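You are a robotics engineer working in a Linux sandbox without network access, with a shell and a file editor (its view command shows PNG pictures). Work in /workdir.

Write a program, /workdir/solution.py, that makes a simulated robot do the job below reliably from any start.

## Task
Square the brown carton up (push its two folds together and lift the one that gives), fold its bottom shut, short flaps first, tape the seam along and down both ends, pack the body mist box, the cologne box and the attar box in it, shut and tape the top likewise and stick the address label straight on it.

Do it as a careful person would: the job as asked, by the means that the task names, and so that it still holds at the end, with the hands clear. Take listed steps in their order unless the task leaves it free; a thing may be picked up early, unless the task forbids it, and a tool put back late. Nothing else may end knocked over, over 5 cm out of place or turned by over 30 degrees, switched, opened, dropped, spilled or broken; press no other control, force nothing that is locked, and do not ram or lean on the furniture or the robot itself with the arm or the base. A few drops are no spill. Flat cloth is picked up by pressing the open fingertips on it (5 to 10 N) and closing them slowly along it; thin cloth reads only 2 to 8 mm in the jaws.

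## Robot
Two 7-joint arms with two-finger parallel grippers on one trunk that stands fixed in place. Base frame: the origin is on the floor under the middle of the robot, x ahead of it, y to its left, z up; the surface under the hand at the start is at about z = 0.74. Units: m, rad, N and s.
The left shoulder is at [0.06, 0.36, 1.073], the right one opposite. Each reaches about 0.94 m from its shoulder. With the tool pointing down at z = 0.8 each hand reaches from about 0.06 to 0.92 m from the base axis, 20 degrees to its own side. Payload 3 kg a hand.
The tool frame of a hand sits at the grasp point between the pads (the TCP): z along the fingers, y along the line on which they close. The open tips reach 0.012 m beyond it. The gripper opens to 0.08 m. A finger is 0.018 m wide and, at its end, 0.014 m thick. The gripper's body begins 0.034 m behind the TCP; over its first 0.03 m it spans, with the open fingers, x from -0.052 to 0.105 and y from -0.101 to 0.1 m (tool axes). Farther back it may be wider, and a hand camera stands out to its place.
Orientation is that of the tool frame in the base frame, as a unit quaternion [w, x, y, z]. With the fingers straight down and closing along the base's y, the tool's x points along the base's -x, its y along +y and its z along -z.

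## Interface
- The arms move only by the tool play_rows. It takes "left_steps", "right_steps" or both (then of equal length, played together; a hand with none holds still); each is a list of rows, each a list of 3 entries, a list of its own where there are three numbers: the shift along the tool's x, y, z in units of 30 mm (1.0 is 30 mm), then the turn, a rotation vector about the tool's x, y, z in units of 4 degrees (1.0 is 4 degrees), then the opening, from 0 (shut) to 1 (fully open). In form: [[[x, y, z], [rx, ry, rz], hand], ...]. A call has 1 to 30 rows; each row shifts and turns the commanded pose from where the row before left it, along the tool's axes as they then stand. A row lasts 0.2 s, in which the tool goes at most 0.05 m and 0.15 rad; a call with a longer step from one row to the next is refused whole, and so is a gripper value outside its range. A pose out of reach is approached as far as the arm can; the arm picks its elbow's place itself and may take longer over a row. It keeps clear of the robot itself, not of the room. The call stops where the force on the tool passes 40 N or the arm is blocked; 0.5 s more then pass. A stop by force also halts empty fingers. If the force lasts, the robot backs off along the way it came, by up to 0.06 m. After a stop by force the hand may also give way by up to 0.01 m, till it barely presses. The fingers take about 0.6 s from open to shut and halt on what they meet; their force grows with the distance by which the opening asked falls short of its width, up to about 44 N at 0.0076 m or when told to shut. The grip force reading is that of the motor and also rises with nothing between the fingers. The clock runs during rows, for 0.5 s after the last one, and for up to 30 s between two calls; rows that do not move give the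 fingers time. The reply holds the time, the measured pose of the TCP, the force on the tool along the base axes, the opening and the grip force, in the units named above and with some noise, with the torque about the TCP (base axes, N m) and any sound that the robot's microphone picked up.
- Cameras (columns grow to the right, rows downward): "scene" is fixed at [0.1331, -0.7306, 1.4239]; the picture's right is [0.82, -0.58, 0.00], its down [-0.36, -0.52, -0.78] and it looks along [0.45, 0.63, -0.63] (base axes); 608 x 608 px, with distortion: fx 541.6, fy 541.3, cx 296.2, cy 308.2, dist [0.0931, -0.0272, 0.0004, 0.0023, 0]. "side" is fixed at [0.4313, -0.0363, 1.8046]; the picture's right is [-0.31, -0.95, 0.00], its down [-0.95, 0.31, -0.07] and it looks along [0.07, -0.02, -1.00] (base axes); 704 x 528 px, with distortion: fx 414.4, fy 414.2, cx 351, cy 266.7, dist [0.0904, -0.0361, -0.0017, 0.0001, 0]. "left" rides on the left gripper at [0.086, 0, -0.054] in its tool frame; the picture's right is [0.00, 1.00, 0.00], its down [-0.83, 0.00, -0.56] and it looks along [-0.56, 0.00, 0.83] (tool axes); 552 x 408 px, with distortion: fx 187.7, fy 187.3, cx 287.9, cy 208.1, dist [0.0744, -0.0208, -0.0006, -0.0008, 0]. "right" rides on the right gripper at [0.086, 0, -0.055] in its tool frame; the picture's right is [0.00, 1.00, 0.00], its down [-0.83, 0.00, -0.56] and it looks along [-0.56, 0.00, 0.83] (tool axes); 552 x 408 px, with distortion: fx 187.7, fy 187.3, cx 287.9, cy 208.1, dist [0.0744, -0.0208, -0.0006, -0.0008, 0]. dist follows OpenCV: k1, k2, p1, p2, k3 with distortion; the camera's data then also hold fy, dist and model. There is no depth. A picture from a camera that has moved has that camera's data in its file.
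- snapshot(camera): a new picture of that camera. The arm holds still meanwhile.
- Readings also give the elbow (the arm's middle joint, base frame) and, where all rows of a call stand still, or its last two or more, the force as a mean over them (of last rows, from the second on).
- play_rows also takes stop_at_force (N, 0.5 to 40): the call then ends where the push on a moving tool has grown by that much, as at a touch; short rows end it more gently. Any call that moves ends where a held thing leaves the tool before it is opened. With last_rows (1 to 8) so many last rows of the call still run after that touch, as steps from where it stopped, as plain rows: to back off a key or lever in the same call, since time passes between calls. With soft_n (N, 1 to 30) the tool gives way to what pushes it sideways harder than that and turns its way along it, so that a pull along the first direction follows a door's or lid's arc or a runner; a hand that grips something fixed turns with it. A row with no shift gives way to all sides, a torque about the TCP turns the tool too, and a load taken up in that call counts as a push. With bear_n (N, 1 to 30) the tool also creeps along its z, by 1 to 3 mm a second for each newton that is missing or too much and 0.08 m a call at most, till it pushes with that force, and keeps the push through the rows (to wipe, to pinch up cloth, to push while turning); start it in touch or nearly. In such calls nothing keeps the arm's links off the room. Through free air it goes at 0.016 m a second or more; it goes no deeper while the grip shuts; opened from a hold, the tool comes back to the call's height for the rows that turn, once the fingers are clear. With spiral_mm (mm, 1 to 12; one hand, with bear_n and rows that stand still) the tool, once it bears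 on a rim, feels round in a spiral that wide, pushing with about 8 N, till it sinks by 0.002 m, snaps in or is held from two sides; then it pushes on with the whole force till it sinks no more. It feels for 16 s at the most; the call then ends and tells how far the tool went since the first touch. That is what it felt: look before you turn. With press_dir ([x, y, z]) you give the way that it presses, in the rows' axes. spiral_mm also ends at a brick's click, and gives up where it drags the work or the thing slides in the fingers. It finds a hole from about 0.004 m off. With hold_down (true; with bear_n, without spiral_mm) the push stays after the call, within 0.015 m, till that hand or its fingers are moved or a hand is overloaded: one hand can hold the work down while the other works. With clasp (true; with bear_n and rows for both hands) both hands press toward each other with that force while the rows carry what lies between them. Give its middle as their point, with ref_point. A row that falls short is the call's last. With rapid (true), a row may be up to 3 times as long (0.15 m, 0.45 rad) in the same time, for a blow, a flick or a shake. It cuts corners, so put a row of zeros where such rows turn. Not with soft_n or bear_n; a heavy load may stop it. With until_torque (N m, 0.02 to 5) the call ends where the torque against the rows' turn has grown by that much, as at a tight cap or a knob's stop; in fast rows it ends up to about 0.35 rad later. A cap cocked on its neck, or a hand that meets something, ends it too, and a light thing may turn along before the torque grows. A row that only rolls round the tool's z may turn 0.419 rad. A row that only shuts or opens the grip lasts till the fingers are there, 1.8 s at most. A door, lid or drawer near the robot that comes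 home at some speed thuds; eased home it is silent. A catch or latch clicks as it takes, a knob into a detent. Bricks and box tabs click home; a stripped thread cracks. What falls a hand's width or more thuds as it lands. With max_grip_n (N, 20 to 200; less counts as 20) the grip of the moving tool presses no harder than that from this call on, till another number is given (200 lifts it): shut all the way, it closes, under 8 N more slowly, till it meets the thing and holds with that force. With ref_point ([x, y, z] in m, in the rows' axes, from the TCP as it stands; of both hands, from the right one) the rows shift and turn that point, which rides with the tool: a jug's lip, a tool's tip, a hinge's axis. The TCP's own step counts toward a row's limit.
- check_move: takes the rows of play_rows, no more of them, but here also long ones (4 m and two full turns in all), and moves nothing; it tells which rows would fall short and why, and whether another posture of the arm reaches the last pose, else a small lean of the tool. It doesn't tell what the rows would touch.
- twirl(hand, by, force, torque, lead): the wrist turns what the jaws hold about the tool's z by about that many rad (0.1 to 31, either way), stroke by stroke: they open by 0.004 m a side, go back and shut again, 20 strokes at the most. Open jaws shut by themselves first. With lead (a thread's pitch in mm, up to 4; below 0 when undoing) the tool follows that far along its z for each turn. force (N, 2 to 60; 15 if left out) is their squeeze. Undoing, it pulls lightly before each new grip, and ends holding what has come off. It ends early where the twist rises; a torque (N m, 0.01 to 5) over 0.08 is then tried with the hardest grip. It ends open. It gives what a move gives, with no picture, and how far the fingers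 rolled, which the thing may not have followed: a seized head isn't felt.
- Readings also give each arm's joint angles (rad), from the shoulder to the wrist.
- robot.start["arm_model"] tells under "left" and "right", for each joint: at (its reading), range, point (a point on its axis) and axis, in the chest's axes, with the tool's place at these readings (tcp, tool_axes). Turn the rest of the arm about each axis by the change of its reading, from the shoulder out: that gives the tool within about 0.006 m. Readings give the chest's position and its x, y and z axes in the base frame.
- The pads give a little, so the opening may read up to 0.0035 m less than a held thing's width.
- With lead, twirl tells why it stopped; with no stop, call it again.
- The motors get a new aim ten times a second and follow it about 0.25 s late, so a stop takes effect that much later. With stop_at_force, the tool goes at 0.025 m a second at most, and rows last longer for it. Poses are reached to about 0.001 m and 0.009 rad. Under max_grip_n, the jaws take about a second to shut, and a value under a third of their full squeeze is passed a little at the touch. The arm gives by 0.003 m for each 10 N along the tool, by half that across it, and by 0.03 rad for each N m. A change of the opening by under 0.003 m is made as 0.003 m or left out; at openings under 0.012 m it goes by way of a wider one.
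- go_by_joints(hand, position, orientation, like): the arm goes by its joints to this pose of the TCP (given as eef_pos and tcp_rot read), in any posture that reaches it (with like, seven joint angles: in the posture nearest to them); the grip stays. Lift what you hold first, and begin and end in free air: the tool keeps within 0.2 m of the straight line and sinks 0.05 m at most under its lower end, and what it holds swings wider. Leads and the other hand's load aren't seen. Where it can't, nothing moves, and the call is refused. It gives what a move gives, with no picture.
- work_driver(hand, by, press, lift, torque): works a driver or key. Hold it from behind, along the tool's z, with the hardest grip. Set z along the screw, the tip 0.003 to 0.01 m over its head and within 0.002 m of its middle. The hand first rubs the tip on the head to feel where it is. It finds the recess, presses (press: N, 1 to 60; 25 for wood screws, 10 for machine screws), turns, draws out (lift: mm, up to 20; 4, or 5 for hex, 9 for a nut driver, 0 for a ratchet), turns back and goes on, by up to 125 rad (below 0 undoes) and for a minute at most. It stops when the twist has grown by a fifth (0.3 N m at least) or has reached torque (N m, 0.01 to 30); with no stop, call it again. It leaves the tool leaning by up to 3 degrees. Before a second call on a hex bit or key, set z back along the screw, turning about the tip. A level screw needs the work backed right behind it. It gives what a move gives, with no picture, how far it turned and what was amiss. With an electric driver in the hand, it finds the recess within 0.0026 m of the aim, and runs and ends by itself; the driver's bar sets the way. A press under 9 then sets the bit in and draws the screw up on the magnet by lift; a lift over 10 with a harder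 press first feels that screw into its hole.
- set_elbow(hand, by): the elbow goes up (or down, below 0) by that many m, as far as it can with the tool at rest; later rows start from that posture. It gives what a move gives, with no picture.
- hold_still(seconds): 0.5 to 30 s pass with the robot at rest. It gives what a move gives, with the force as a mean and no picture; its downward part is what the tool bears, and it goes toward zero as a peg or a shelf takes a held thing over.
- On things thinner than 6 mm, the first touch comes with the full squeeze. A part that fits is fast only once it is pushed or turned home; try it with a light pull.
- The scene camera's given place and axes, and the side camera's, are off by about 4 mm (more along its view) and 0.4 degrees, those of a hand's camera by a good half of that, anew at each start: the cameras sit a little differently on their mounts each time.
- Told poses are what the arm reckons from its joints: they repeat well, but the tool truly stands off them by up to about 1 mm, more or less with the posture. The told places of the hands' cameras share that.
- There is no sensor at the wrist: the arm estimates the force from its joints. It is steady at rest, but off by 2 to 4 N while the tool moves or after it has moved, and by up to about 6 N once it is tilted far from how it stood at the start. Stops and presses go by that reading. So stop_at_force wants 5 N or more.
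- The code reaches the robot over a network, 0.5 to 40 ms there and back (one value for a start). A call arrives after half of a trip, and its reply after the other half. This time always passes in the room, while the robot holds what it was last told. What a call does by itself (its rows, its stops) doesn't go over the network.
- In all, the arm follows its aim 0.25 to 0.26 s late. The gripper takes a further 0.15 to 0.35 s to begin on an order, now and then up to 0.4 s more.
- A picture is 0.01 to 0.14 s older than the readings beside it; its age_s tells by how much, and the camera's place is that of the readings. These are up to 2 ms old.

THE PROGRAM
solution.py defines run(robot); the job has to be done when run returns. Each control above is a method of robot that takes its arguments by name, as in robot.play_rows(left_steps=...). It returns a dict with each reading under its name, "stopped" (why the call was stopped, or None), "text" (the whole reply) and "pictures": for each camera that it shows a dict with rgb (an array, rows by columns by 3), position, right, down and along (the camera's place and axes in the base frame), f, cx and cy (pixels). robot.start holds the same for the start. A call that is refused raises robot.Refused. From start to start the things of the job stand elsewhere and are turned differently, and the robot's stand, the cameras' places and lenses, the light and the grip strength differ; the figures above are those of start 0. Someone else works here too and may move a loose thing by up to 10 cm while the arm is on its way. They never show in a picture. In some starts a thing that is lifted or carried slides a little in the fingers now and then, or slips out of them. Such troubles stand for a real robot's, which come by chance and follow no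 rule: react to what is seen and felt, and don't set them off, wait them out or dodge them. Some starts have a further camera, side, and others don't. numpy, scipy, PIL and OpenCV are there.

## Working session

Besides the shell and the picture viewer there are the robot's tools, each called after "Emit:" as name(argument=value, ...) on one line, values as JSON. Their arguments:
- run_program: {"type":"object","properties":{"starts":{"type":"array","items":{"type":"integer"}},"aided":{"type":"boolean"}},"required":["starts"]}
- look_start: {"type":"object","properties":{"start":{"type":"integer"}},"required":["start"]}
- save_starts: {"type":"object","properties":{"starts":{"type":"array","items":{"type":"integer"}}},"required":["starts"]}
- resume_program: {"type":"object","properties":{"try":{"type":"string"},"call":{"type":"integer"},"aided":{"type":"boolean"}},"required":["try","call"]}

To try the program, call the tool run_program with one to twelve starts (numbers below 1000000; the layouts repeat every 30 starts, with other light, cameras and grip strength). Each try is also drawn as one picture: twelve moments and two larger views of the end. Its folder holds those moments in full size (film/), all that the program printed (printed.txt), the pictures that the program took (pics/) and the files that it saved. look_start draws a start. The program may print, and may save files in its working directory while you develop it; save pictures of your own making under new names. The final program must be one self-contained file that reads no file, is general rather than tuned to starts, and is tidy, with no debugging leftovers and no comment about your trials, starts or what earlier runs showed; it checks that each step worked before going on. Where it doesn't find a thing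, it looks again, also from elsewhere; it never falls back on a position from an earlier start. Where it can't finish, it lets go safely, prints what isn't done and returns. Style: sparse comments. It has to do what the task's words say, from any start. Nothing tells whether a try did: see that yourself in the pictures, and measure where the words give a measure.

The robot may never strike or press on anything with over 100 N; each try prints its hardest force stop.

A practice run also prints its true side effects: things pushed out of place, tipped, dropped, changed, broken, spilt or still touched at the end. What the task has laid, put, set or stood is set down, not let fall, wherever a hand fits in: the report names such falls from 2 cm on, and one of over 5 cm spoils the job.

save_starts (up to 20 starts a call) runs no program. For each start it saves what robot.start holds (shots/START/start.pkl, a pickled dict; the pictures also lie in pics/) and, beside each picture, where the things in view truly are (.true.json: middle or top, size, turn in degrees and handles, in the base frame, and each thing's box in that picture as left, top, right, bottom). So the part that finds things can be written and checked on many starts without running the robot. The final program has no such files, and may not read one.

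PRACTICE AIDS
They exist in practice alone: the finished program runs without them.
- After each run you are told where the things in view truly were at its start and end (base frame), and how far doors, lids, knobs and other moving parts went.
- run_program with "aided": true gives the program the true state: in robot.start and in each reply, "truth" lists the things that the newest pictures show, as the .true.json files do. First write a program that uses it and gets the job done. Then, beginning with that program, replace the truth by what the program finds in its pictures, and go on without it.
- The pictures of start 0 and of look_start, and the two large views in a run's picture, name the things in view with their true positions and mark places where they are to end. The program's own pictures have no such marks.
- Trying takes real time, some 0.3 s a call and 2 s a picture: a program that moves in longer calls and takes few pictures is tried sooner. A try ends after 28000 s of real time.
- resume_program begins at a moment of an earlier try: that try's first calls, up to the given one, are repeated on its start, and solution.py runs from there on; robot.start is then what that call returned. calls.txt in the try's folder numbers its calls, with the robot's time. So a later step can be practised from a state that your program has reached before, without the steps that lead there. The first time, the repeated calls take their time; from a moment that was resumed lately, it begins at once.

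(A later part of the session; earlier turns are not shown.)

```bash
cd /workdir && ls && wc -l src/*.py && cat tools/dryg.py && cat src/j_job.py
```

```text
__pycache__
bak
dry.sh
ds.sh
e.sh
g.sh
l.sh
mk.sh
old
pics
py.sh
runs
shots
solution.py
src
start0
t.sh
tmp
tools
v.sh
   127 src/a_base.py
   104 src/b_kin.py
   188 src/c_arms.py
   115 src/dev.py
   198 src/e_poses.py
   193 src/f_cam.py
    91 src/g_looks.py
   329 src/h_scene.py
    54 src/i_keys.py
   786 src/j_job.py
  2185 total
# Monte Carlo of fetch_gun: python3 tools/dryg.py N layouts...
import sys; _src=open('/workdir/tools/dry.py').read().split("if __name__==")[0]; exec(_src)
import copy
def sample(rng,sc):
    while True:
        side=rng.choice([1,1,0,-1,-1]); x,y,yaw=rng.uniform(sc.near+.06,.93),rng.uniform(-.75,.3),rng.uniform(-180,180)
        P={1:pose(),0:shift(z=.06)@turn(X,90),-1:shift(z=.058)@turn(Y,-5)@turn(X,180)}[side]
        P=flat_pose(x,y,TABLE,yaw)@P
        if clearance(moved(P,GUN_SHAPE),sc.around(GUN))>0: return side,P
def one(n,N,only=None):
    global LAYOUT
    LAYOUT=LAY[n]; d=Dry(n); job=Job(d); d.job=job; d.step=0; job.look(); d.step=10; sc=job.scene; out=[]
    for k in ['flat carton',*BOXES]: del sc.places[k]
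    sc.carton=job.stands['top']; sc.flaps[:]=50; job.arms.rest(*HANDS); home=sc.places[GUN]; rng=np.random.default_rng(n)
    keep=copy.deepcopy((d.q,d.T,job.arms.aim,job.arms.last)); st={}
    g0=Job.grasp
    def grasp(hand,goal,*a): st['rel']=inv(goal)@sc.places[GUN]; st['n']+=1; return g0(job,hand,goal,*a)
    def survey(*a):
        P=sc.places[GUN]; T=st.get('aim',pose())@st.get('rel',pose()); side=round(P[2,2])
        if st.pop('drawn',0): o=st['o']; sc.places[GUN]=shift(*0.095*o)@P; st['n']+=10
        elif side<0:
            t=st['aim']; f=st['way'][1][:3,3]-t[:3,3]; sc.places[GUN]=flat_pose(*t[:2,3],TABLE,deg(math.atan2(f[1],f[0])))@shift(0.133,0.018)
        else: sc.places[GUN]=flat_pose(*T[:2,3],TABLE,yaw_of(T))
        job.arms.rest(R)
    def wh(*P): w=Job.way_home(job,*P); st['way']=w[0]; return w
    def do(*a): st['drawn']=1; Job.draw_out(job,*a); st['o']=unit(min(job.arms.aim.values(),key=lambda t:t[2,3])[:2,0])
    def mg(*a): Job.move_gun(job,*a); st['aim']=job.arms.aim[R]
    job.move_gun=mg
    job.draw_out=do
    job.grasp,sc.survey,job.way_home=grasp,survey,wh
    b0=d.boxes; d.boxes=lambda:{k:v for k,v in b0().items() if k!='tape'}
    for i in range(N):
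        side,P=sample(rng,sc)
        if only is not None and i!=only: continue
        d.q,d.T,job.arms.aim,job.arms.last=copy.deepcopy(keep); d.worst={}; st['n']=0; sc.places[GUN]=P; job.homes[GUN]=home; msg=''
        try: job.fetch_gun()
        except Failed as e: msg='FAILED'
        bad={t:{k:v for k,v in w.items() if v<-0.004 and 'JUMP' not in k} for t,w in d.worst.items()}
        txt=' | '.join(t.split('.')[1].replace('fetch_gun','fg')+' '+' '.join(k if v==-1 else f'{k}={v*1000:.0f}' for k,v in sorted(w.items(),key=lambda e:e[1])[:2]) for t,w in bad.items() if w)
        out.append((side,bool(txt or msg),f'{n}/{i} side {side} {fmt(P)} goes {st["n"]} {msg} {txt}'))
    return out
if __name__=='__main__':
    import multiprocessing as mp
    if '/' in sys.argv[1]: n,i=map(int,sys.argv[1].split('/')); print(one(n,i+1,i)); sys.exit()
    with mp.Pool(2) as p: res=sum(p.starmap(one,[(int(n),int(sys.argv[1])) for n in sys.argv[2:]],1),[])
    for s in 1,0,-1:
        r=[x for x in res if x[0]==s]; print('== side',s,sum(x[1] for x in r),'of',len(r))
        for x in r:
            if x[1]: print(x[2][:190])


# ---------------------------------------------------------------- the job

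def need(condition, trouble):
    if not condition:
        raise Failed(trouble)


def hands(pair):
    return dict(zip(HANDS, pair))


class Roller:
    """Leads the gun's roller over the carton with a steady push, and learns from the push where both truly are.

    The push twists the gun in the fingers. That pries weak fingers apart, which then bear more, like a soft spring.
    """

    def __init__(self, arms, carton):
        self.arms, self.carton = arms, carton
        self.offsets, self.doubt = np.zeros(3), np.diag([0.004, 0.003, 0.003]) ** 2
        self.point, self.idle, self.slack = UP_FIRST_END[0], None, None
        self.strength = 0.024 * arms.squeeze(R)

    @staticmethod
    def effect(slope):
        """How the offsets (the roller's along and across the gun, the carton's along the seam) move the contact."""
        return vec((cos(slope), sin(slope), -1), (0, 0, 0), (sin(slope), -cos(slope), 0))

    @staticmethod
    def lever(point):
        return 0.179 * sin(point[3] + 10 - point[2])

    def twist(self, point, force):
        return force * self.lever(point) - 0.28 * cos(point[3] - 10)

    def give(self, point):
        return 0.00025 + 0.033 * self.lever(point) ** 2

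    def hand(self, point, force=0.0, clear=0.0):
        """The pose to ask for, so that arm and fingers, yielding to the force, have the roller at the point."""
        t, twist = rolling(*point, 0.00025 * force - clear), self.twist(point, force)
        pry = math.copysign(0.44 * math.log(max(1, abs(twist) / self.strength)), twist)
        bend = turn(Y, deg(0.033 * force * self.lever(point) + pry), t[:3, 3])
        return self.carton @ pose(-self.effect(point[3]) @ self.offsets) @ bend @ t

    def learn(self, point, excess):
        row = vec(cos(point[2]), 0, sin(point[2])) @ self.effect(point[3])
        gain = self.doubt @ row / (row @ self.doubt @ row + (0.0004 + self.give(point)) ** 2)
        self.offsets += gain * excess
        self.doubt += 0.0006 ** 2 * np.eye(3) - np.outer(gain, row @ self.doubt)

    def lag(self, point):
        roller = apply(self.carton @ rolling(*point) @ inv(GUN_GRIP), ROLLER)
        return roller - apply(self.arms.measured(R) @ inv(self.arms.aim[R]), roller)

    def hop(self, points):
        """Goes without pressing, as round an edge where the roller would catch, and notes the readings in free air."""
        self.arms.move(right=[self.hand(point, clear=clear) for *point, clear in points], speed=0.03, spin=0.25, rest=2)
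        self.idle, self.slack = self.arms.force(R), self.lag(points[-1][:4])

    def press(self, point, force):
        """Returns the push: from the force reading, and on a long lever rather from how far the roller lags."""
        arms, give, self.point = self.arms, self.give(point), point
        arms.move(right=self.hand(point, force), speed=0.03, spin=0.25, rest=2)
        need(arms.width(R) > 0.015, "the tape gun slipped out of the fingers")
        pushes = self.idle - arms.force(R), (self.lag(point) - self.slack) / give
        facing = self.carton[:3, :3] @ vec(cos(point[2]), 0, sin(point[2]))
        push = np.average(pushes, 0, [0.0007 ** 2, give ** 2]) @ facing
        self.learn(point, (push - force) * give - 0.001 * (push < 1.5))
        return push

    def touch(self, point):
        need(any(self.press(point, 2.5) > 1.5 for _ in range(10)), "the roller did not meet the carton")

    def force(self, point):
        """Enough for the tape to stick, and more where the fingers bear it."""
        return max([5] + [force for force in range(6, 11) if abs(self.twist(point, force)) < 0.85 * self.strength])

    def roll(self, points):
        """The tape is heard to rip off its roll as long as it sticks."""
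        more, stuck = 1.0, False
        for point in points:
            force = self.force(point)
            while self.press(point, more * force) < force * (0.8 if "rip" in self.arms.heard else 1.1):
                more *= 1.08
                need(more < 1.7, "the roller lost the carton")
            stuck, self.arms.heard = stuck or "rip" in self.arms.heard, ""
        need(stuck, "the tape did not stick")

    def dab(self, point):
        """Presses, but does not insist where the roller may be over the edge already."""
        force = self.force(point)
        for _ in range(2):
            if self.press(point, force) > 0.8 * force:
                return

    def cut(self):
        for point in CUTTING:
            self.press(point, 5)
            if self.arms.heard.endswith("snap"):
                return
        raise Failed("the tape was not cut")

    def leave(self):
        self.arms.move(right=[self.hand(self.point, clear=clear) for clear in (0.005, 0.035)], speed=0.05, spin=0.3)


class Job:
    """Each step can be begun anew after a failure."""

    def __init__(self, robot):
        self.arms = Arms(robot)
        self.scene = Scene(self.arms)
        self.loose, self.loads, self.homes, self.lost = list(BOXES), {}, {}, []
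        self.stands, self.rooms, self.parked = {}, {}, {}
        self.middle, self.upright, self.aloft = None, False, False

    def steps(self):
        return [("finding the things", self.look), ("squaring the carton up", self.erect),
                ("folding the short bottom flaps", self.fold_short), ("shutting and taping the bottom", self.shut),
                ("turning the carton over", self.turn_over), ("opening the top", self.splay),
                *(("packing the " + name, functools.partial(self.pack, name)) for name in BOXES),
                ("folding the short top flaps", self.fold_short), ("shutting and taping the top", self.shut),
                ("sticking the label on", self.stick_label)]

    def attempt(self, step, tries=6):
        for left in reversed(range(tries)):
            try:
                return step()
            except Failed:
                self.let_go()
                if not left or self.loads:
                    raise

    def let_go(self):
        for _ in range(4):
            with contextlib.suppress(Failed):
                try:
                    return self.put_down()
                finally:
                    self.back_off()

    def put_down(self):
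        arms = self.arms
        if self.aloft:
            drop = min(arms.aim[h][2, 3] for h in HANDS) - TABLE - 0.105
            arms.feel(6, **{h: above(arms.aim[h], -drop) for h in HANDS})
            self.aloft = False
        arms.move(**arms.aim, rest=4)
        for hand, (name, width, _) in list(self.loads.items()):
            if arms.width(hand) < width - 0.007:
                self.lost.append(self.loads.pop(hand)[0])
            else:
                arms.rise(hand, level=TABLE + 0.25 if name in BOXES else 1.15)
                self.put(hand, self.homes[name])

    def back_off(self):
        arms = self.arms
        for hand in HANDS:
            if arms.width(hand) < 0.03 and hand not in self.loads:
                arms.grip([hand], 0.05)
        arms.feel(15, **{h: arms.aim[h] @ shift(z=-0.04) for h in HANDS})
        for hand in R, L:
            try:
                arms.rest(hand)
            except Failed:
                arms.unwind(hand, freely=arms.aim[hand][2, 3] > TABLE + 0.1)
                raise

    # ------------------------------------------------------------ room to work

    def look(self):
        scene = self.scene
        scene.survey([GUN, "label", "leaflet", "flat carton", *BOXES])
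        self.middle = flat_pose(max(0.53, scene.near + 0.12), 0, TABLE + 0.26, -90)
        for stage, beside in ("bottom", None), ("erect", "bottom"), ("pack", None), ("top", "pack"), ("turned", "pack"):
            rim, yaws, keys, body = STAGES[stage]
            near = self.stands.get(beside, self.middle)
            stand = scene.best_stand(rim, yaws, lambda frames: self.fitness(stage, frames) - detours(near, frames))
            way = scene.way(stand, near, carton_shape(rim)) if beside else stand
            self.stands[stage] = stand
            self.rooms[stage] = np.vstack([room_for(stand, keys), moved(stand, body), moved(way, carton_shape(rim))])
        del self.rooms["top"]

    def fitness(self, stage, frames):
        """How well the stage can be worked with the carton in each frame, and the gun and the label be taken."""
        scene, chain = self.scene, self.arms.chains[R]
        scores = [scene.rate(frames, *STAGES[stage][2:])]
        if stage in ("bottom", "top"):
            at_gun = balls(chain.links(chain.postures(scene.places[GUN] @ GUN_GRIP)[0])[0], GIRTH / 2)
            scores.append([clearance(at_gun, [(t @ ON_SEAM, (0.06, 0.1, 0.25))]) / 0.03 for t in frames])
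        if stage == "bottom":
            scores.append(np.maximum(scene.rate(frames, LIFTING), scores[0] - 0.8))
        if stage == "top":
            at_label = moved(scene.places["label"] @ vec(shift(0.05), pose()) @ LABEL_GRIP, hand_shape(0.04))
            scores.append([clearance(at_label, carton_blocks(t, SPLAYED)[:1]) / 0.02 for t in frames])
        return np.min(scores, 0)

    def settle(self, stage):
        """Carries the open carton by its long flaps, just over the table, to where the stage is worked."""
        arms, scene, goal = self.arms, self.scene, self.stands[stage]
        for _ in range(4):
            scene.measure_carton()
            self.make_room()
            if alike(scene.carton, goal, 0.012, 4) or np.abs(scene.flaps[2:]).max() > 28:
                return
            way = scene.way(scene.carton, goal, carton_shape(goal[2, 3]))
            arms.reach(*scene.carton @ pinching(0.035), grip=0.07)
            need(not arms.feel(8, **hands(scene.carton @ pinching(0))), "the fingers came down on the carton")
            arms.grip(HANDS, 0, 20)
            need(min(map(arms.width, HANDS)) > 0.001, "the fingers missed the flaps")
            arms.both([t @ pinching(0.008) for t in way] + [goal @ pinching(0)], speed=0.08, spin=0.5, rest=1)
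            arms.grip(HANDS, 0.06)
            scene.carton, scene.flaps[2:] = goal, 0
        raise Failed("the carton could not be carried to its place")

    def make_room(self):
        for _ in range(6):
            if not self.attempt(self.park):
                return

    def park(self):
        """Moves aside a box that is in the way, or that the hand could not take for packing. False if there is none."""
        scene = self.scene
        self.find_lost()
        room, later = np.vstack(list(self.rooms.values())), carton_blocks(self.stands["pack"], SPLAYED)
        todo, kept = [], {}
        for name in self.loose:
            place = scene.places[name]
            score, grip = self.best_grip(name, PACKING_GRIPS, scene.blocks(name, "flat carton") + later)
            score = min(score, clearance(room, [(place @ shift(z=BOX[2]), BOX)]) / 0.04)
            if score < (0 if place is self.parked.get(name) else 0.4):
                todo.append(name)
            else:
                kept[name] = moved(place @ grip, hand_shape(0.07))
        stuck = [name for name in todo if self.best_grip(name, PARKING_GRIPS, scene.around(*BOXES))[0] < -0.3]
        if stuck:
            self.lost.append(stuck[0])
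            self.draw_out([L], stuck[0], 6, lambda end: clearance(moved(end, BOX_SHAPE), scene.around(*BOXES)))
        elif todo:
            near = [n for n in self.loose if any(gap(scene.places[n], scene.places[k])[0] < 0.17 for k in todo)]
            name = max(near, key=lambda n: min(0.5, self.best_grip(n, PARKING_GRIPS)[0]) + 0.45 * (n in todo))
< truncated lines 327-580 >
...folds(0.007), flat @ at_folds(0)], speed=0.012, rest=2)
        arms.both(flat @ lifting_fold(5), speed=0.012)
        arms.both([flat @ lifting_fold(angle) for angle in range(10, 26, 5)], speed=0.04, rest=2)
        need((arms.force(R) - arms.force(L)) @ flat[:3, 0] > 9, "the fold did not come up")
        return flat

    def erect(self):
        arms, scene = self.arms, self.scene
        if scene.carton is not None:
            return
        flat = self.squeeze()
        ends = [apply(t, (-0.009, 0, TIP)) for t in lifting_fold(25)]
        slope = deg(math.asin(unit(ends[1] - ends[0])[2]))
        low = flat @ pose((ends[0] + ends[1]) / 2, rot(Y, -slope))
        frames = [above(low, z) for z in (0.025, 0.05, 0.075)]
        frames += [blend(frames[-1], self.middle, min(1, f)) for f in np.arange(1, 16) / 5]
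        angles = np.interp(range(18), (0, 7, 10, 17), (28, 38, 55, 100))
        tilts = [(np.interp(a, (25, 55, 100), (8 - slope, 20, 90)), np.interp(a, (25, 55, 100), (20 + slope, 30, 90)))
                 for a in angles]
        self.aloft = True
        arms.both([frame @ between_folds(a, tilt) for frame, a, tilt in zip(frames, angles, tilts)] + [
            self.middle @ between_folds(OVERBEND - 12)], speed=0.08, spin=0.5)
        arms.both(self.middle @ between_folds(OVERBEND), speed=0.015)
        line = self.stands["erect"] @ FOLD_LINE
        frames = [self.middle @ turn(X, -roll) for roll in range(10, 91, 10)]
        frames += [blend(frames[-1], above(line, 0.1), f) for f in (0.25, 0.5, 0.75, 1)] + [above(line, 0.02)]
        arms.both([frame @ between_folds(OVERBEND) for frame in frames], speed=0.08, spin=0.5)
        arms.both([line @ between_folds(OVERBEND), line @ between_folds(60, gap_width=0.02)], speed=0.04)
        scene.carton, self.aloft = self.stands["erect"], False
        del scene.places["flat carton"], self.rooms["flat"]
        self.withdraw(turn(X, -90) @ between_folds(90, gap_width=0.1))

    def withdraw(self, pair):
        """Level hands turn down again only where they point across their forearms, lest a wrist lock."""
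        self.arms.reach(*above(self.middle, 0.11) @ pair, level=TABLE + 0.37)
        self.arms.rest(*HANDS)

    # ------------------------------------------------------------ folding and taping

    def fold_short(self):
        scene = self.scene
        for _ in range(4):
            scene.measure_carton()
            if scene.flaps[:2].min() < 62:
                self.push_short()
            elif scene.flaps[2:].min() < -25:
                self.raise_long()
            else:
                return
        raise Failed("the flaps did not stay folded")

    def push_short(self):
        """Bends the short flaps well past shut, since they spring back, and leaves along their arc."""
        arms, scene = self.arms, self.scene
        way = [(-0.02, 0.045), (0.028, 0.032), (0.028, 0), (0.024, -0.02 if self.upright else -0.024),
               (0.04, -0.014), (0.042, 0.004), (0.035, 0.03), (0.02, 0.1)]
        way = [scene.carton @ pushing(*point, tilt=20 * self.upright)
               for point in [(-0.08, 0.02), (-0.06, 0.02), (-0.045, 0.028)] * self.upright + way]
        arms.reach(*way[0], grip=0.08)
        arms.both(way[1:-4], speed=0.04, rest=10)
        arms.both(way[-4:], speed=0.05)
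        scene.flaps[:2], scene.skew = 80, 0.0

    def raise_long(self):
        arms, scene = self.arms, self.scene
        arms.reach(*scene.carton @ raising(-65), grip=0.06)
        arms.both([scene.carton @ raising(angle) for angle in range(-55, 16, 10)], speed=0.04, rest=10)
        arms.both([scene.carton @ raising(angle) for angle in (0, -15, -30, -45)], speed=0.06)
        scene.flaps[2:] = -10

    def shut(self):
        arms, scene = self.arms, self.scene
        self.settle("top" if self.upright else "bottom")
        if scene.flaps[2:].min() < 40:
            self.fold_long()
            scene.measure_carton()
        if scene.flaps[2:].min() < 75 or not scene.is_taped():
            self.hold_seam()
            self.tape()
            need(scene.is_taped(), "the tape does not lie along the seam and down both ends")
        self.tidy_gun()
        arms.rest(*HANDS)

    def hold_seam(self):
        arms, scene = self.arms, self.scene
        arms.rest(R)
        on_seam = scene.carton @ ON_SEAM
        arms.reach(above(on_seam, 0.055), level=on_seam[2, 3] + 0.1, grip=0.08)
        arms.play({L: [(above(on_seam, z), np.interp(z, (0.005, 0.045), (0.045, 0.08)))
                       for z in np.linspace(0.05, 0, 13)]})
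        self.hold(on_seam, 20)
        scene.flaps[:] = 90
        scene.measure_carton([R])

    def fold_long(self):
        """Pushes one long flap after the other shut by its edge; they spring back half way."""
        arms, scene = self.arms, self.scene
        carton = scene.carton

        def edge(out, first, last):
            return [carton @ on_edge(out, angle) for angle in np.linspace(first, last, 2 + int(abs(last - first) / 12))]

        near, far = np.where(scene.flaps[2:] > 20, scene.flaps[2:], np.minimum(scene.flaps[2:], 0)) - 12
        arms.reach(carton @ ON_SHORT_FLAPS, carton @ shift(y=0.05, z=0.03) @ on_edge(Y, far), grip=0.08)
        arms.move(right=carton @ on_edge(Y, far), speed=0.08)
        arms.move(right=edge(Y, far, 56), speed=0.035, rest=1)
        arms.move([above(arms.aim[L], 0.03), carton @ OVER_NEAR_FLAP], speed=0.1)
        arms.reach(carton @ shift(y=-0.02) @ on_edge(-Y, near), level=carton[2, 3] + 0.1)
        arms.move(right=edge(Y, 56, 88), speed=0.035)
        arms.move(edge(-Y, near, 28), speed=0.035, rest=2)
        arms.move(right=edge(Y, 88, 40) + [carton @ shift(y=0.06, z=0.05) @ on_edge(Y, 40)], speed=0.08)
        arms.move(edge(-Y, 28, 88), speed=0.035, rest=15)
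        arms.move(edge(-Y, 88, 40), speed=0.08)
        scene.flaps[2:] = 50

    def hold(self, start, force):
        """The left hand, which already bears on the flaps, goes down until it holds the carton with that force."""
        for depth in np.arange(0.002, 0.016, 0.0015):
            self.arms.move(above(start, -depth), speed=0.02, rest=2)
            if self.arms.force(L)[2] > force - 3:
                return
        raise Failed("the hand did not come down on the flaps")

    def tape(self):
        arms, carton = self.arms, self.scene.carton
        self.take_gun()
        roller = Roller(arms, carton)
        start = roller.hand(UP_FIRST_END[0], clear=0.025)
        self.carry(R, at_height(start, carton[2, 3] + 0.24))
        need(self.scene.gun_sits_right(), "the tape gun has slid in the fingers")
        arms.sink(arms.aim[R][2, 3] - start[2, 3], right=start)
        try:
            self.roll_tape(roller)
        finally:
            roller.leave()
        arms.move(above(arms.aim[L], 0.1), above(arms.aim[R], 0.1), speed=0.12)
        arms.move(right=carton @ rolling(0, 0.1, -90, -105), speed=0.15)
        self.put(R, self.homes[GUN])

    def roll_tape(self, roller):
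        """The left hand holds the carton all along, and steps off the seam when the roller has the flaps."""
        arms, carton = self.arms, self.scene.carton
        arms.heard = ""
        roller.hop([(*UP_FIRST_END[0], 0.012)])
        roller.touch(UP_FIRST_END[0])
        roller.roll(UP_FIRST_END)
        roller.hop(ROUND_FIRST_EDGE)
        roller.roll(ONTO_SEAM)
        arms.move(above(arms.aim[L], 0.04), speed=0.05)
        arms.travel(carton @ shift(0, -0.01, 0.04) @ BESIDE_SEAM, grip=0.08)
        arms.move([above(carton @ BESIDE_SEAM, 0.015), carton @ BESIDE_SEAM], speed=0.05)
        self.hold(carton @ BESIDE_SEAM, 16)
        roller.roll(ALONG_SEAM)
        roller.dab(SEAM_END)
        roller.hop(ROUND_SECOND_EDGE)
        roller.touch(DOWN_SECOND_END[0])
        roller.roll(DOWN_SECOND_END)
        roller.cut()

    # ------------------------------------------------------------ packing

    def swivel(self, goal):
        """Moves the upended carton, which has no flaps to be taken by, between the fingertips of both hands."""
        arms, scene, start = self.arms, self.scene, self.scene.carton
        arms.reach(*start @ hugging(0.025), grip=0.04)
        arms.press(hands(start @ hugging(0.006)), {L: start[:3, 1], R: -start[:3, 1]}, 9, 0.0003, first=0.006)
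        hold = inv(start) @ vec(arms.aim[L], arms.aim[R])
        way = [above(t, 0.008) for t in scene.way(start, goal, carton_shape(UPENDED))]
        arms.both([t @ hold for t in (*way, goal)] + [goal @ hugging(0.025)], speed=0.04, spin=0.4)
        scene.carton = goal
        scene.measure_carton()

    def turn_over(self):
        arms, scene = self.arms, self.scene
        if self.upright:
            return
        scene.measure_carton()
        if scene.rate(scene.carton, LIFTING)[0] < -0.5:
            self.swivel(self.stands["erect"])
        start = scene.carton @ DIAGONAL
        end = self.stands["turned"] @ TURNED_DIAGONAL
        arms.reach(*above(self.middle, 0.11) @ clasping(0.1, 76), grip=0.036)
        arms.reach(*start @ clasping(0.025, 76))
        inward = {L: start[:3, 0], R: -start[:3, 0]}
        depth = arms.press(hands(start @ clasping(0.006, 76)), inward, 10, 0.0004, first=0.006)
        width = 0.006 - (depth[L] + depth[R]) / 2
        frames = [blend(above(start, 0.11), self.middle, f) for f in np.linspace(0, 1, 5)]
        frames += [self.middle @ turn(X, -spin) for spin in range(20, 181, 20)]
        frames += [blend(frames[-1], above(end, 0.11), f) for f in (0.25, 0.5, 0.75, 1)]
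        self.aloft = True
        arms.both([above(start, 0.043) @ clasping(width, 76), *(frame @ clasping(width, 90) for frame in frames),
                   above(end, 0.025) @ clasping(width, 104)], speed=0.08, spin=0.55)
        arms.both(end @ clasping(width, 104), speed=0.025, rest=2)
        arms.both(above(end, 0.002) @ clasping(0.025, 104), speed=0.04)
        scene.carton, scene.flaps[:], self.upright, self.aloft = self.stands["turned"], 0, True, False
        del self.rooms["bottom"]
        self.withdraw(turn(X, 180) @ clasping(0.1, 104))

    def splay(self):
        """Bends the top flaps out of the hand's way."""
        arms, scene = self.arms, self.scene
        self.settle("pack")
        for axis, most in (Y, -80), (X, -98):
            arms.reach(*scene.carton @ splaying(axis, 16), grip=0.04, level=TABLE + 0.25)
            arms.both([scene.carton @ splaying(axis, angle) for angle in np.linspace(0, most, 9)], speed=0.04, rest=5)
            arms.both([scene.carton @ splaying(axis, angle) for angle in np.linspace(most, 0.35 * most, 4)], speed=0.06)
        scene.flaps[:] = SPLAYED
        scene.measure_carton()
        need((scene.flaps - SPLAYED).max() < 24, "the top flaps did not stay open")
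        self.stands["pack"], self.rooms = scene.carton, {"pack": moved(scene.carton, SPLAYED_SHAPE)}
        arms.rest(*HANDS)

    def pack(self, name):
        arms, scene = self.arms, self.scene
        if name not in self.lost or not scene.is_packed(name):
            self.find_lost()
            if self.best_grip(name, PACKING_GRIPS)[0] < 0:
                self.make_room()
            goal = scene.carton @ BOX_PLACES[-len(self.loose)]
            self.take_box(name, PACKING_GRIPS)
            self.carry(L, above(goal, 0.18))
            arms.move(above(goal, 0.05), speed=0.1)
            arms.feel(10, left=goal)
            self.check_load(L)
            arms.grip([L], arms.width(L) + 0.01)
            self.lost.append(self.loads.pop(L)[0])
            need(scene.is_packed(name), f"the {name} is not in the carton")
        self.lost.remove(name)
        self.loose.remove(name)
        del scene.places[name]

    # ------------------------------------------------------------ the label

    def take_label(self):
        """Pinches the label's corner from the side, or aslant if it is too far off. Returns how it is held."""
        arms = self.arms
        place = self.hover("label", lambda at: {R: at @ pose((0.02, -0.03, FEEDER + 0.13), axes(-Z, -Y))})
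        slants = [(yaw, place @ turn(Z, yaw, LABEL_GRIP[:3, 3])) for yaw in range(0, -41, -8)]
        margins = arms.chains[R].postures([t @ shift(0.05) @ LABEL_GRIP for _, t in slants])[1]
        yaw, place = slants[np.minimum(0.05, margins).argmax()]
        arms.reach(right=place @ shift(0.05) @ LABEL_GRIP, grip=0.04, level=TABLE + 0.22)
        arms.move(right=place @ LABEL_GRIP, speed=0.04, rest=1)
        arms.move(right=above(place @ LABEL_GRIP, 0.006), speed=0.006, grip=0, max_grip_n=20, rest=3)
        peeling = [place @ shift(x, -0.002, z) @ LABEL_GRIP for x, z in ((0, 0.012), (0.003, 0.03), (0.008, 0.1))]
        arms.move(right=peeling, speed=0.03)
        return turn(Y, -yaw) @ LABEL_HELD

    def stick_label(self):
        arms, scene = self.arms, self.scene
        scene.measure_carton()
        arms.rest(*HANDS)
        if scene.see_label(scene.carton @ LABEL_PLACE) is None:
            arms.rest(L)
            self.lay_label(self.take_label())
        lie = scene.see_label(scene.carton @ LABEL_PLACE)
        need(lie is not None and abs(yaw_of(lie)) < 8, "the label does not lie straight on the carton")
        arms.rest(*HANDS)

    def lay_label(self, held):
        """The right hand lays the label's free edge on, the left presses that down and then the rest."""
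        arms, scene, carton = self.arms, self.scene, self.scene.carton
        arms.reach(right=carton @ labelling(0.03) @ LABEL_HELD @ inv(held), level=TABLE + 0.22)
        slide = scene.see_label(arms.measured(R) @ held)
        need(slide is not None, "the label is not in the fingers")
        mend = LABEL_HELD @ inv(held if alike(slide, pose(), 0.006, 4) else held @ slide)
        arms.travel(carton @ shift(y=-0.02, z=0.09) @ ON_LABEL, carton @ labelling(0.03) @ mend)
        arms.move(right=carton @ labelling(0.0005) @ mend, speed=0.03, rest=2)
        arms.move(above(carton @ ON_LABEL, 0.01), grip=0.03, speed=0.08)
        arms.press({L: above(carton @ ON_LABEL, 0.004)}, {L: -Z}, 5, 0.0004, first=0.003)
        arms.move(right=carton @ labelling(0.004) @ mend, grip=0.008, rest=5)
        arms.move(right=[carton @ labelling(0.002, back) @ mend for back in (0.012, 0.04)], speed=0.025)
        arms.move(above(arms.aim[L], 0.02), carton @ labelling(0.05, 0.06), speed=0.06, grip=0.04)
        for across in 0.022, 0.044, -0.004:
            over = carton @ shift(y=across, z=0.004) @ ON_LABEL
            arms.move(above(over, 0.01), speed=0.06)
            arms.press({L: over}, {L: -Z}, 8, 0.0004, first=0.003)
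            arms.move(above(over, 0.01), speed=0.06)
        arms.rest(*HANDS)


def run(robot):
    job = Job(robot)
    steps = job.steps()
    for k, (_, step) in enumerate(steps):
        try:
            job.attempt(step)
        except (Failed, robot.Refused) as trouble:
            print(f"Stopped: {trouble}. Not done: " + "; ".join(name for name, _ in steps[k:]) + ".")
            return
```

```bash
cd /workdir && sed -n 222,490p src/j_job.py
```

```text
                return

    def park(self):
        """Moves aside a box that is in the way, or that the hand could not take for packing. False if there is none."""
        scene = self.scene
        self.find_lost()
        room, later = np.vstack(list(self.rooms.values())), carton_blocks(self.stands["pack"], SPLAYED)
        todo, kept = [], {}
        for name in self.loose:
            place = scene.places[name]
            score, grip = self.best_grip(name, PACKING_GRIPS, scene.blocks(name, "flat carton") + later)
            score = min(score, clearance(room, [(place @ shift(z=BOX[2]), BOX)]) / 0.04)
            if score < (0 if place is self.parked.get(name) else 0.4):
                todo.append(name)
            else:
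                kept[name] = moved(place @ grip, hand_shape(0.07))
        stuck = [name for name in todo if self.best_grip(name, PARKING_GRIPS, scene.around(*BOXES))[0] < -0.3]
        if stuck:
            self.lost.append(stuck[0])
            self.draw_out([L], stuck[0], 6, lambda end: clearance(moved(end, BOX_SHAPE), scene.around(*BOXES)))
        elif todo:
            near = [n for n in self.loose if any(gap(scene.places[n], scene.places[k])[0] < 0.17 for k in todo)]
            name = max(near, key=lambda n: min(0.5, self.best_grip(n, PARKING_GRIPS)[0]) + 0.45 * (n in todo))
            grip = self.take_box(name, PARKING_GRIPS)
            room = np.vstack([room, *(hand for other, hand in kept.items() if other != name)])
            self.parked[name] = above(scene.parking(name, grip, room, later), scene.places[name][2, 3] - TABLE)
            self.put(L, self.parked[name])
        return bool(todo)

    def draw_out(self, either, name, force, gain):
        """Slides a thing that the hand has no room to take, with the fingertips on its top, to where it gains most."""
        arms, scene, place = self.arms, self.scene, self.scene.places[name]

        def merit(option):
            hand, way = option
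            end = way[-1] @ inv(way[0]) @ place
            joints, margins = arms.chains[hand].postures(way)
            arm = balls(np.vstack(arms.chains[hand].links(joints)[:, 4:]), GIRTH / 2)
            room = clearance(np.vstack([moved(way, hand_shape(0.015)), arm]), scene.around(name))
            return 3 * min(0.03, room) + min(0.1, *margins) + scene.on_table(end[None, :2, 3])[0] + gain(end)

        ways = [way for yaw in range(0, 360, 15) for way in drawing(name, place, rot(Z, yaw)[:, 0])]
        hand, way = max(((hand, way) for hand in either for way in ways), key=merit)
        arms.reach(**{hand: above(way[-1], 0.02)}, grip=0.015)
        need(not arms.feel(10, **{hand: way[0]}), f"the hand cannot get at the {name}")
        depth = arms.press({hand: way[0]}, {hand: -Z}, force, 0.0004, reach=0.025, first=0.004)[hand]
        arms.move(**{hand: above(way[-1], -depth - 0.002)}, speed=0.04)

    # ------------------------------------------------------------ taking and putting

    def find_lost(self):
        if self.lost:
            if self.scene.carton is not None and GUN not in self.lost:
                self.scene.measure_carton()
            self.scene.survey(self.lost)
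            self.arms.rest(*HANDS)
            if GUN in self.lost:
                self.fetch_gun()
                self.scene.measure_carton()
            self.lost = []

    def best_fetch(self, hand, place, spots):
        """The hand's best way with the fallen gun to one of the spots, and how good that is."""
        scene, blocks = self.scene, self.scene.around(GUN)

        def merit(way):
            return min(0.5, *scene.rate(way, AT_GUN[hand], blocks=blocks))

        goals = [spot @ turn(Z, yaw) for spot in spots for yaw in (0, 30, -30, 60, -60, 90, -90)]
        room = moved([pose(), shift(0.17 * (place[2, 2] < 0))], GUN_SHAPE)
        goals = [goal for goal in goals if clearance(moved(goal, room), blocks) > 0] or goals
        grips = [(camera, lean) for lean in (0, 22) for camera in (-X, X)]
        way = max((fetching(place, goal, *grip) for goal in goals for grip in grips), key=merit)
        return way, merit(way)

    def fetch_gun(self):
        """Brings the fallen gun back to its place, in several goes if it has to be turned or handed across."""
        scene = self.scene
        handy = {L: shift(0.7, 0.15, TABLE), R: shift(max(0.53, scene.near + 0.12), -0.47, TABLE)}
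        between = [shift(scene.near + x, y, TABLE) for x, y in grid((0.12, 0.22), (-0.28, -0.2))]

        def gain(end):
            far = min(gap(handy[R], end)[0], gap(handy[L], end)[0] + 0.35)
            return 3 * min(0.02, clearance(moved(end, GUN_SHAPE), scene.around(GUN))) - far

        for _ in range(12):
            place = scene.places[GUN]
            if np.less(gap(place, self.homes[GUN]), (0.04, 0.25)).all():
                return
            hand = R
            way, score = self.best_fetch(R, place, [self.homes[GUN]] + [handy[R]] * int(place[2, 2] < 0))
            if score < 0.1 and place[1, 3] > -0.1:
                hand, (way, score) = L, self.best_fetch(L, place, between)
            if score < 0.1 and gap(handy[R], place)[0] > 0.07:
                self.draw_out(HANDS, GUN, 12, gain)
            else:
                self.move_gun(hand, place, *way)
            self.arms.rest(*HANDS)
            scene.survey([GUN])
            self.arms.rest(*HANDS)
        raise Failed("the fallen tape gun could not be brought back")

    def move_gun(self, hand, place, grip, *way):
        arms, side = self.arms, round(place[2, 2])
        arms.reach(**{hand: above(grip, 0.05)}, grip=0.08)
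        if not self.grasp(hand, grip, 0.07, (0.017, 0.036), 20 if side < 0 else 200):
            return
        gun = HANGING_GUN if side < 0 else moved(inv(grip) @ vec(place, above(place, -0.05)), GUN_SHAPE)
        try:
            arms.rise(hand, level=way[0][2, 3], speed=0.08)
            if side:
                self.convey(hand, way[0], GUN, np.vstack([hand_shape(0.02), gun]), 0.56)
            arms.move(**{hand: way[:-1]}, speed=0.06)
        finally:
            if arms.width(hand) > 0.015:
                arms.feel(15, **{hand: at_height(arms.aim[hand], way[-1][2, 3])})
            arms.grip([hand], 0.08)

    def hover(self, name, hands_at):
        """Goes over a thing, and follows it until a look from there agrees with the look before."""
        scene = self.scene
        for _ in range(5):
            place = scene.places[name]
            views = hands_at(place)
            if not scene.see(name, scene.look_from(**views), within=0.13):
                scene.survey([name], list(views))
                if scene.places[name][2, 2] < 0.9:
                    self.homes.setdefault(name, place)
                    self.lost.append(name)
                    raise Failed(f"the {name} has tipped over")
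            elif alike(place, scene.places[name], 0.008, 6):
                return scene.places[name]
        raise Failed(f"the {name} was not found where it was")

    def best_grip(self, name, grips, blocks=None):
        frames = self.scene.places[name] @ grips
        on_end = self.scene.places[name][2, 3] > TABLE + 0.04
        scores = self.scene.rate(frames, AT_BOX, blocks=blocks or self.scene.around(name)) - 2 * on_end
        liking = 0.05 * (frames[:, 1, 0] - frames[:, 0, 0]) - 0.004 * np.arange(len(grips))
        best = (np.minimum(scores, 0.7) + liking).argmax()
        return scores[best], grips[best]

    def grasp(self, hand, goal, opening, widths, force):
        """From over the goal, feels down to it and shuts. Goes up again unless the fingers then hold such a width."""
        arms = self.arms
        arms.move(**{hand: above(goal, 0.035)}, speed=0.05, grip=opening, rest=1)
        if not arms.feel(9, **{hand: goal}):
            arms.grip([hand], max(0, widths[0] - 0.02), force)
            if widths[0] < arms.width(hand) < widths[1]:
                return True
            arms.grip([hand], opening)
        arms.move(**{hand: above(goal, 0.05)}, speed=0.05)
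        return False

    def take(self, hand, name, choose_grip, *fingers):
        """Lifts a thing, after a last look from just over it. Returns the grip."""
        arms = self.arms
        for _ in range(5):
            place = self.hover(name, lambda at: {hand: above(at @ choose_grip(), 0.14)})
            grip = choose_grip()
            arms.reach(**{hand: above(place @ grip, 0.05)}, level=arms.aim[hand][2, 3])
            if self.scene.still_there(name, hand) and self.grasp(hand, place @ grip, *fingers):
                self.loads[hand] = name, arms.width(hand), grip
                self.homes.setdefault(name, place)
                arms.move(**{hand: lifting(place, grip, arms.squeeze(hand))}, speed=0.04, spin=0.5)
                return grip
        raise Failed(f"the {name} could not be taken")

    def take_box(self, name, grips):
        def choose_grip():
            score, grip = self.best_grip(name, grips)
            need(score > -0.3 or grips is PARKING_GRIPS, f"the {name} lies where it cannot be taken for packing")
            return grip

        self.homes.pop(name, None)
        return self.take(L, name, choose_grip, 0.07, (0.031, 0.057), 20)

    def take_gun(self):
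        self.take(R, GUN, lambda: GUN_GRIP, 0.06, (0.017, 0.027), 200)

    def check_load(self, hand):
        name, width, _ = self.loads[hand]
        need(self.arms.width(hand) > width - 0.007, f"the {name} slipped out of the fingers")

    def carry(self, hand, goal):
        name = self.loads[hand][0]
        self.convey(hand, goal, name, *((WITH_BOX, 0.35) if name in BOXES else (WITH_GUN, 0.41)))
        self.check_load(hand)

    def convey(self, hand, goal, name, shape, ceiling):
        """Takes a thing to the goal nowhere higher than it takes to clear the other things."""
        arms, way = self.arms, self.arms.swing(hand, goal)
        blocks = self.scene.around(name) + [(pose(), (9, 9, TABLE))]

        def lowest(t):
            tight = [z for z in np.arange(0.09, ceiling, 0.01)
                     if clearance(moved(at_height(t, TABLE + z), shape), blocks) < 0.03]
            return TABLE + max(tight, default=0.09) + 0.01

        heights = ndimage.maximum_filter1d(list(map(lowest, way)), 3)
        heights[::8] = np.maximum(heights[::8], (way[0][2, 3], goal[2, 3]))
        heights = np.minimum(np.maximum.accumulate(heights), np.maximum.accumulate(heights[::-1])[::-1])
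        arms.rise(hand, level=heights[0])
        arms.unwind(hand, beyond=0.7)
        arms.travel(**{hand: goal}, heights=heights)
        arms.sink(heights[-1] - goal[2, 3], **{hand: goal})

    def put(self, hand, place):
        arms, (name, _, grip) = self.arms, self.loads[hand]
        way = lifting(place, grip, arms.squeeze(hand))[::-1]
        self.carry(hand, way[0])
        arms.move(**{hand: way}, speed=0.04, spin=0.5)
        arms.feel(8, **{hand: above(place @ grip, -0.001)})
        self.check_load(hand)
        arms.grip([hand], arms.width(hand) + 0.02)
        self.scene.places[name] = place
        del self.loads[hand]
        arms.rise(hand, level=TABLE + 0.15)

    def tidy_gun(self):
        """A gun that has slid in the fingers comes to lie off its place, and is put right."""
        for _ in range(4):
            place = self.hover(GUN, lambda at: {R: above(at @ GUN_GRIP, 0.14)})
            if alike(place, self.homes.setdefault(GUN, place), 0.022, 12):
                del self.homes[GUN]
                return
            self.take_gun()
            self.put(R, self.homes[GUN])
        raise Failed("the tape gun could not be put back")

    # ------------------------------------------------------------ squaring up

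    def look_at_flat(self):
        def hands_at(place):
            middle = place[:3, 3]
            return {h: viewing(np.clip(middle + (-0.04, 0.17 * SIDE[h], 0.36), (0.38, -9, 0), (0.62, 9, 9)),
                               middle + (0.03, 0.03 * SIDE[h], 0), X) for h in HANDS}
        return self.hover("flat carton", hands_at)

    def lay_out(self):
        """Slides the flat carton to where both folds can be reached."""
        arms, scene = self.arms, self.scene
        spots = grid((0.1, 0.125, 0.15, 0.18, 0.22), np.arange(-0.25, 0.11, 0.04), (-100, -90, -80))
        frames = vec(*(flat_pose(scene.near + x, y, TABLE, yaw) for x, y, yaw in spots))
        for _ in range(4):
            start = goal = self.look_at_flat()
            scores, score = scene.rate(frames, SQUEEZING, RISING_SHAPE), scene.rate(start, SQUEEZING, RISING_SHAPE)[0]
            if score < 0.5 * scores.max() or abs(yaw_of(start) + 92) > 16:
                goal = frames[np.argmax(scores - detours(start, frames))]
            way = scene.way(start, goal, FLAT_SHAPE)
            self.rooms["flat"] = np.vstack([room_for(goal, SQUEEZING),
                                            moved(start if goal is start else way, FLAT_SHAPE)])
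            before = arms.last["clock"]
            self.make_room()
            if goal is start:
                return start if arms.last["clock"] == before else self.look_at_flat()
            options = [shift(y=y) @ turn(Z, yaw)
                       for yaw, y in grid((0, 20, -20, 35, -35), (0, 0.02, -0.02, 0.04, -0.04))
                       if abs(y) + 0.115 * abs(sin(yaw)) < 0.076]
            option = max(options, key=lambda t: min(0.7, scene.rate(way[::4] @ t, DRAGGING).min()))
            over = hands(start @ option @ dragging(0.02))
            arms.reach(**over, grip=0.07, level=TABLE + 0.15)
            arms.press(over, {L: -Z, R: -Z}, 8, 0.0003, first=0.009)
            hold = inv(start) @ vec(arms.aim[L], arms.aim[R])
            arms.both([t @ hold for t in way[1:]], speed=0.06, spin=0.4, rest=1)
            scene.places["flat carton"] = goal
        raise Failed("the flat carton could not be slid clear")

    def squeeze(self):
```

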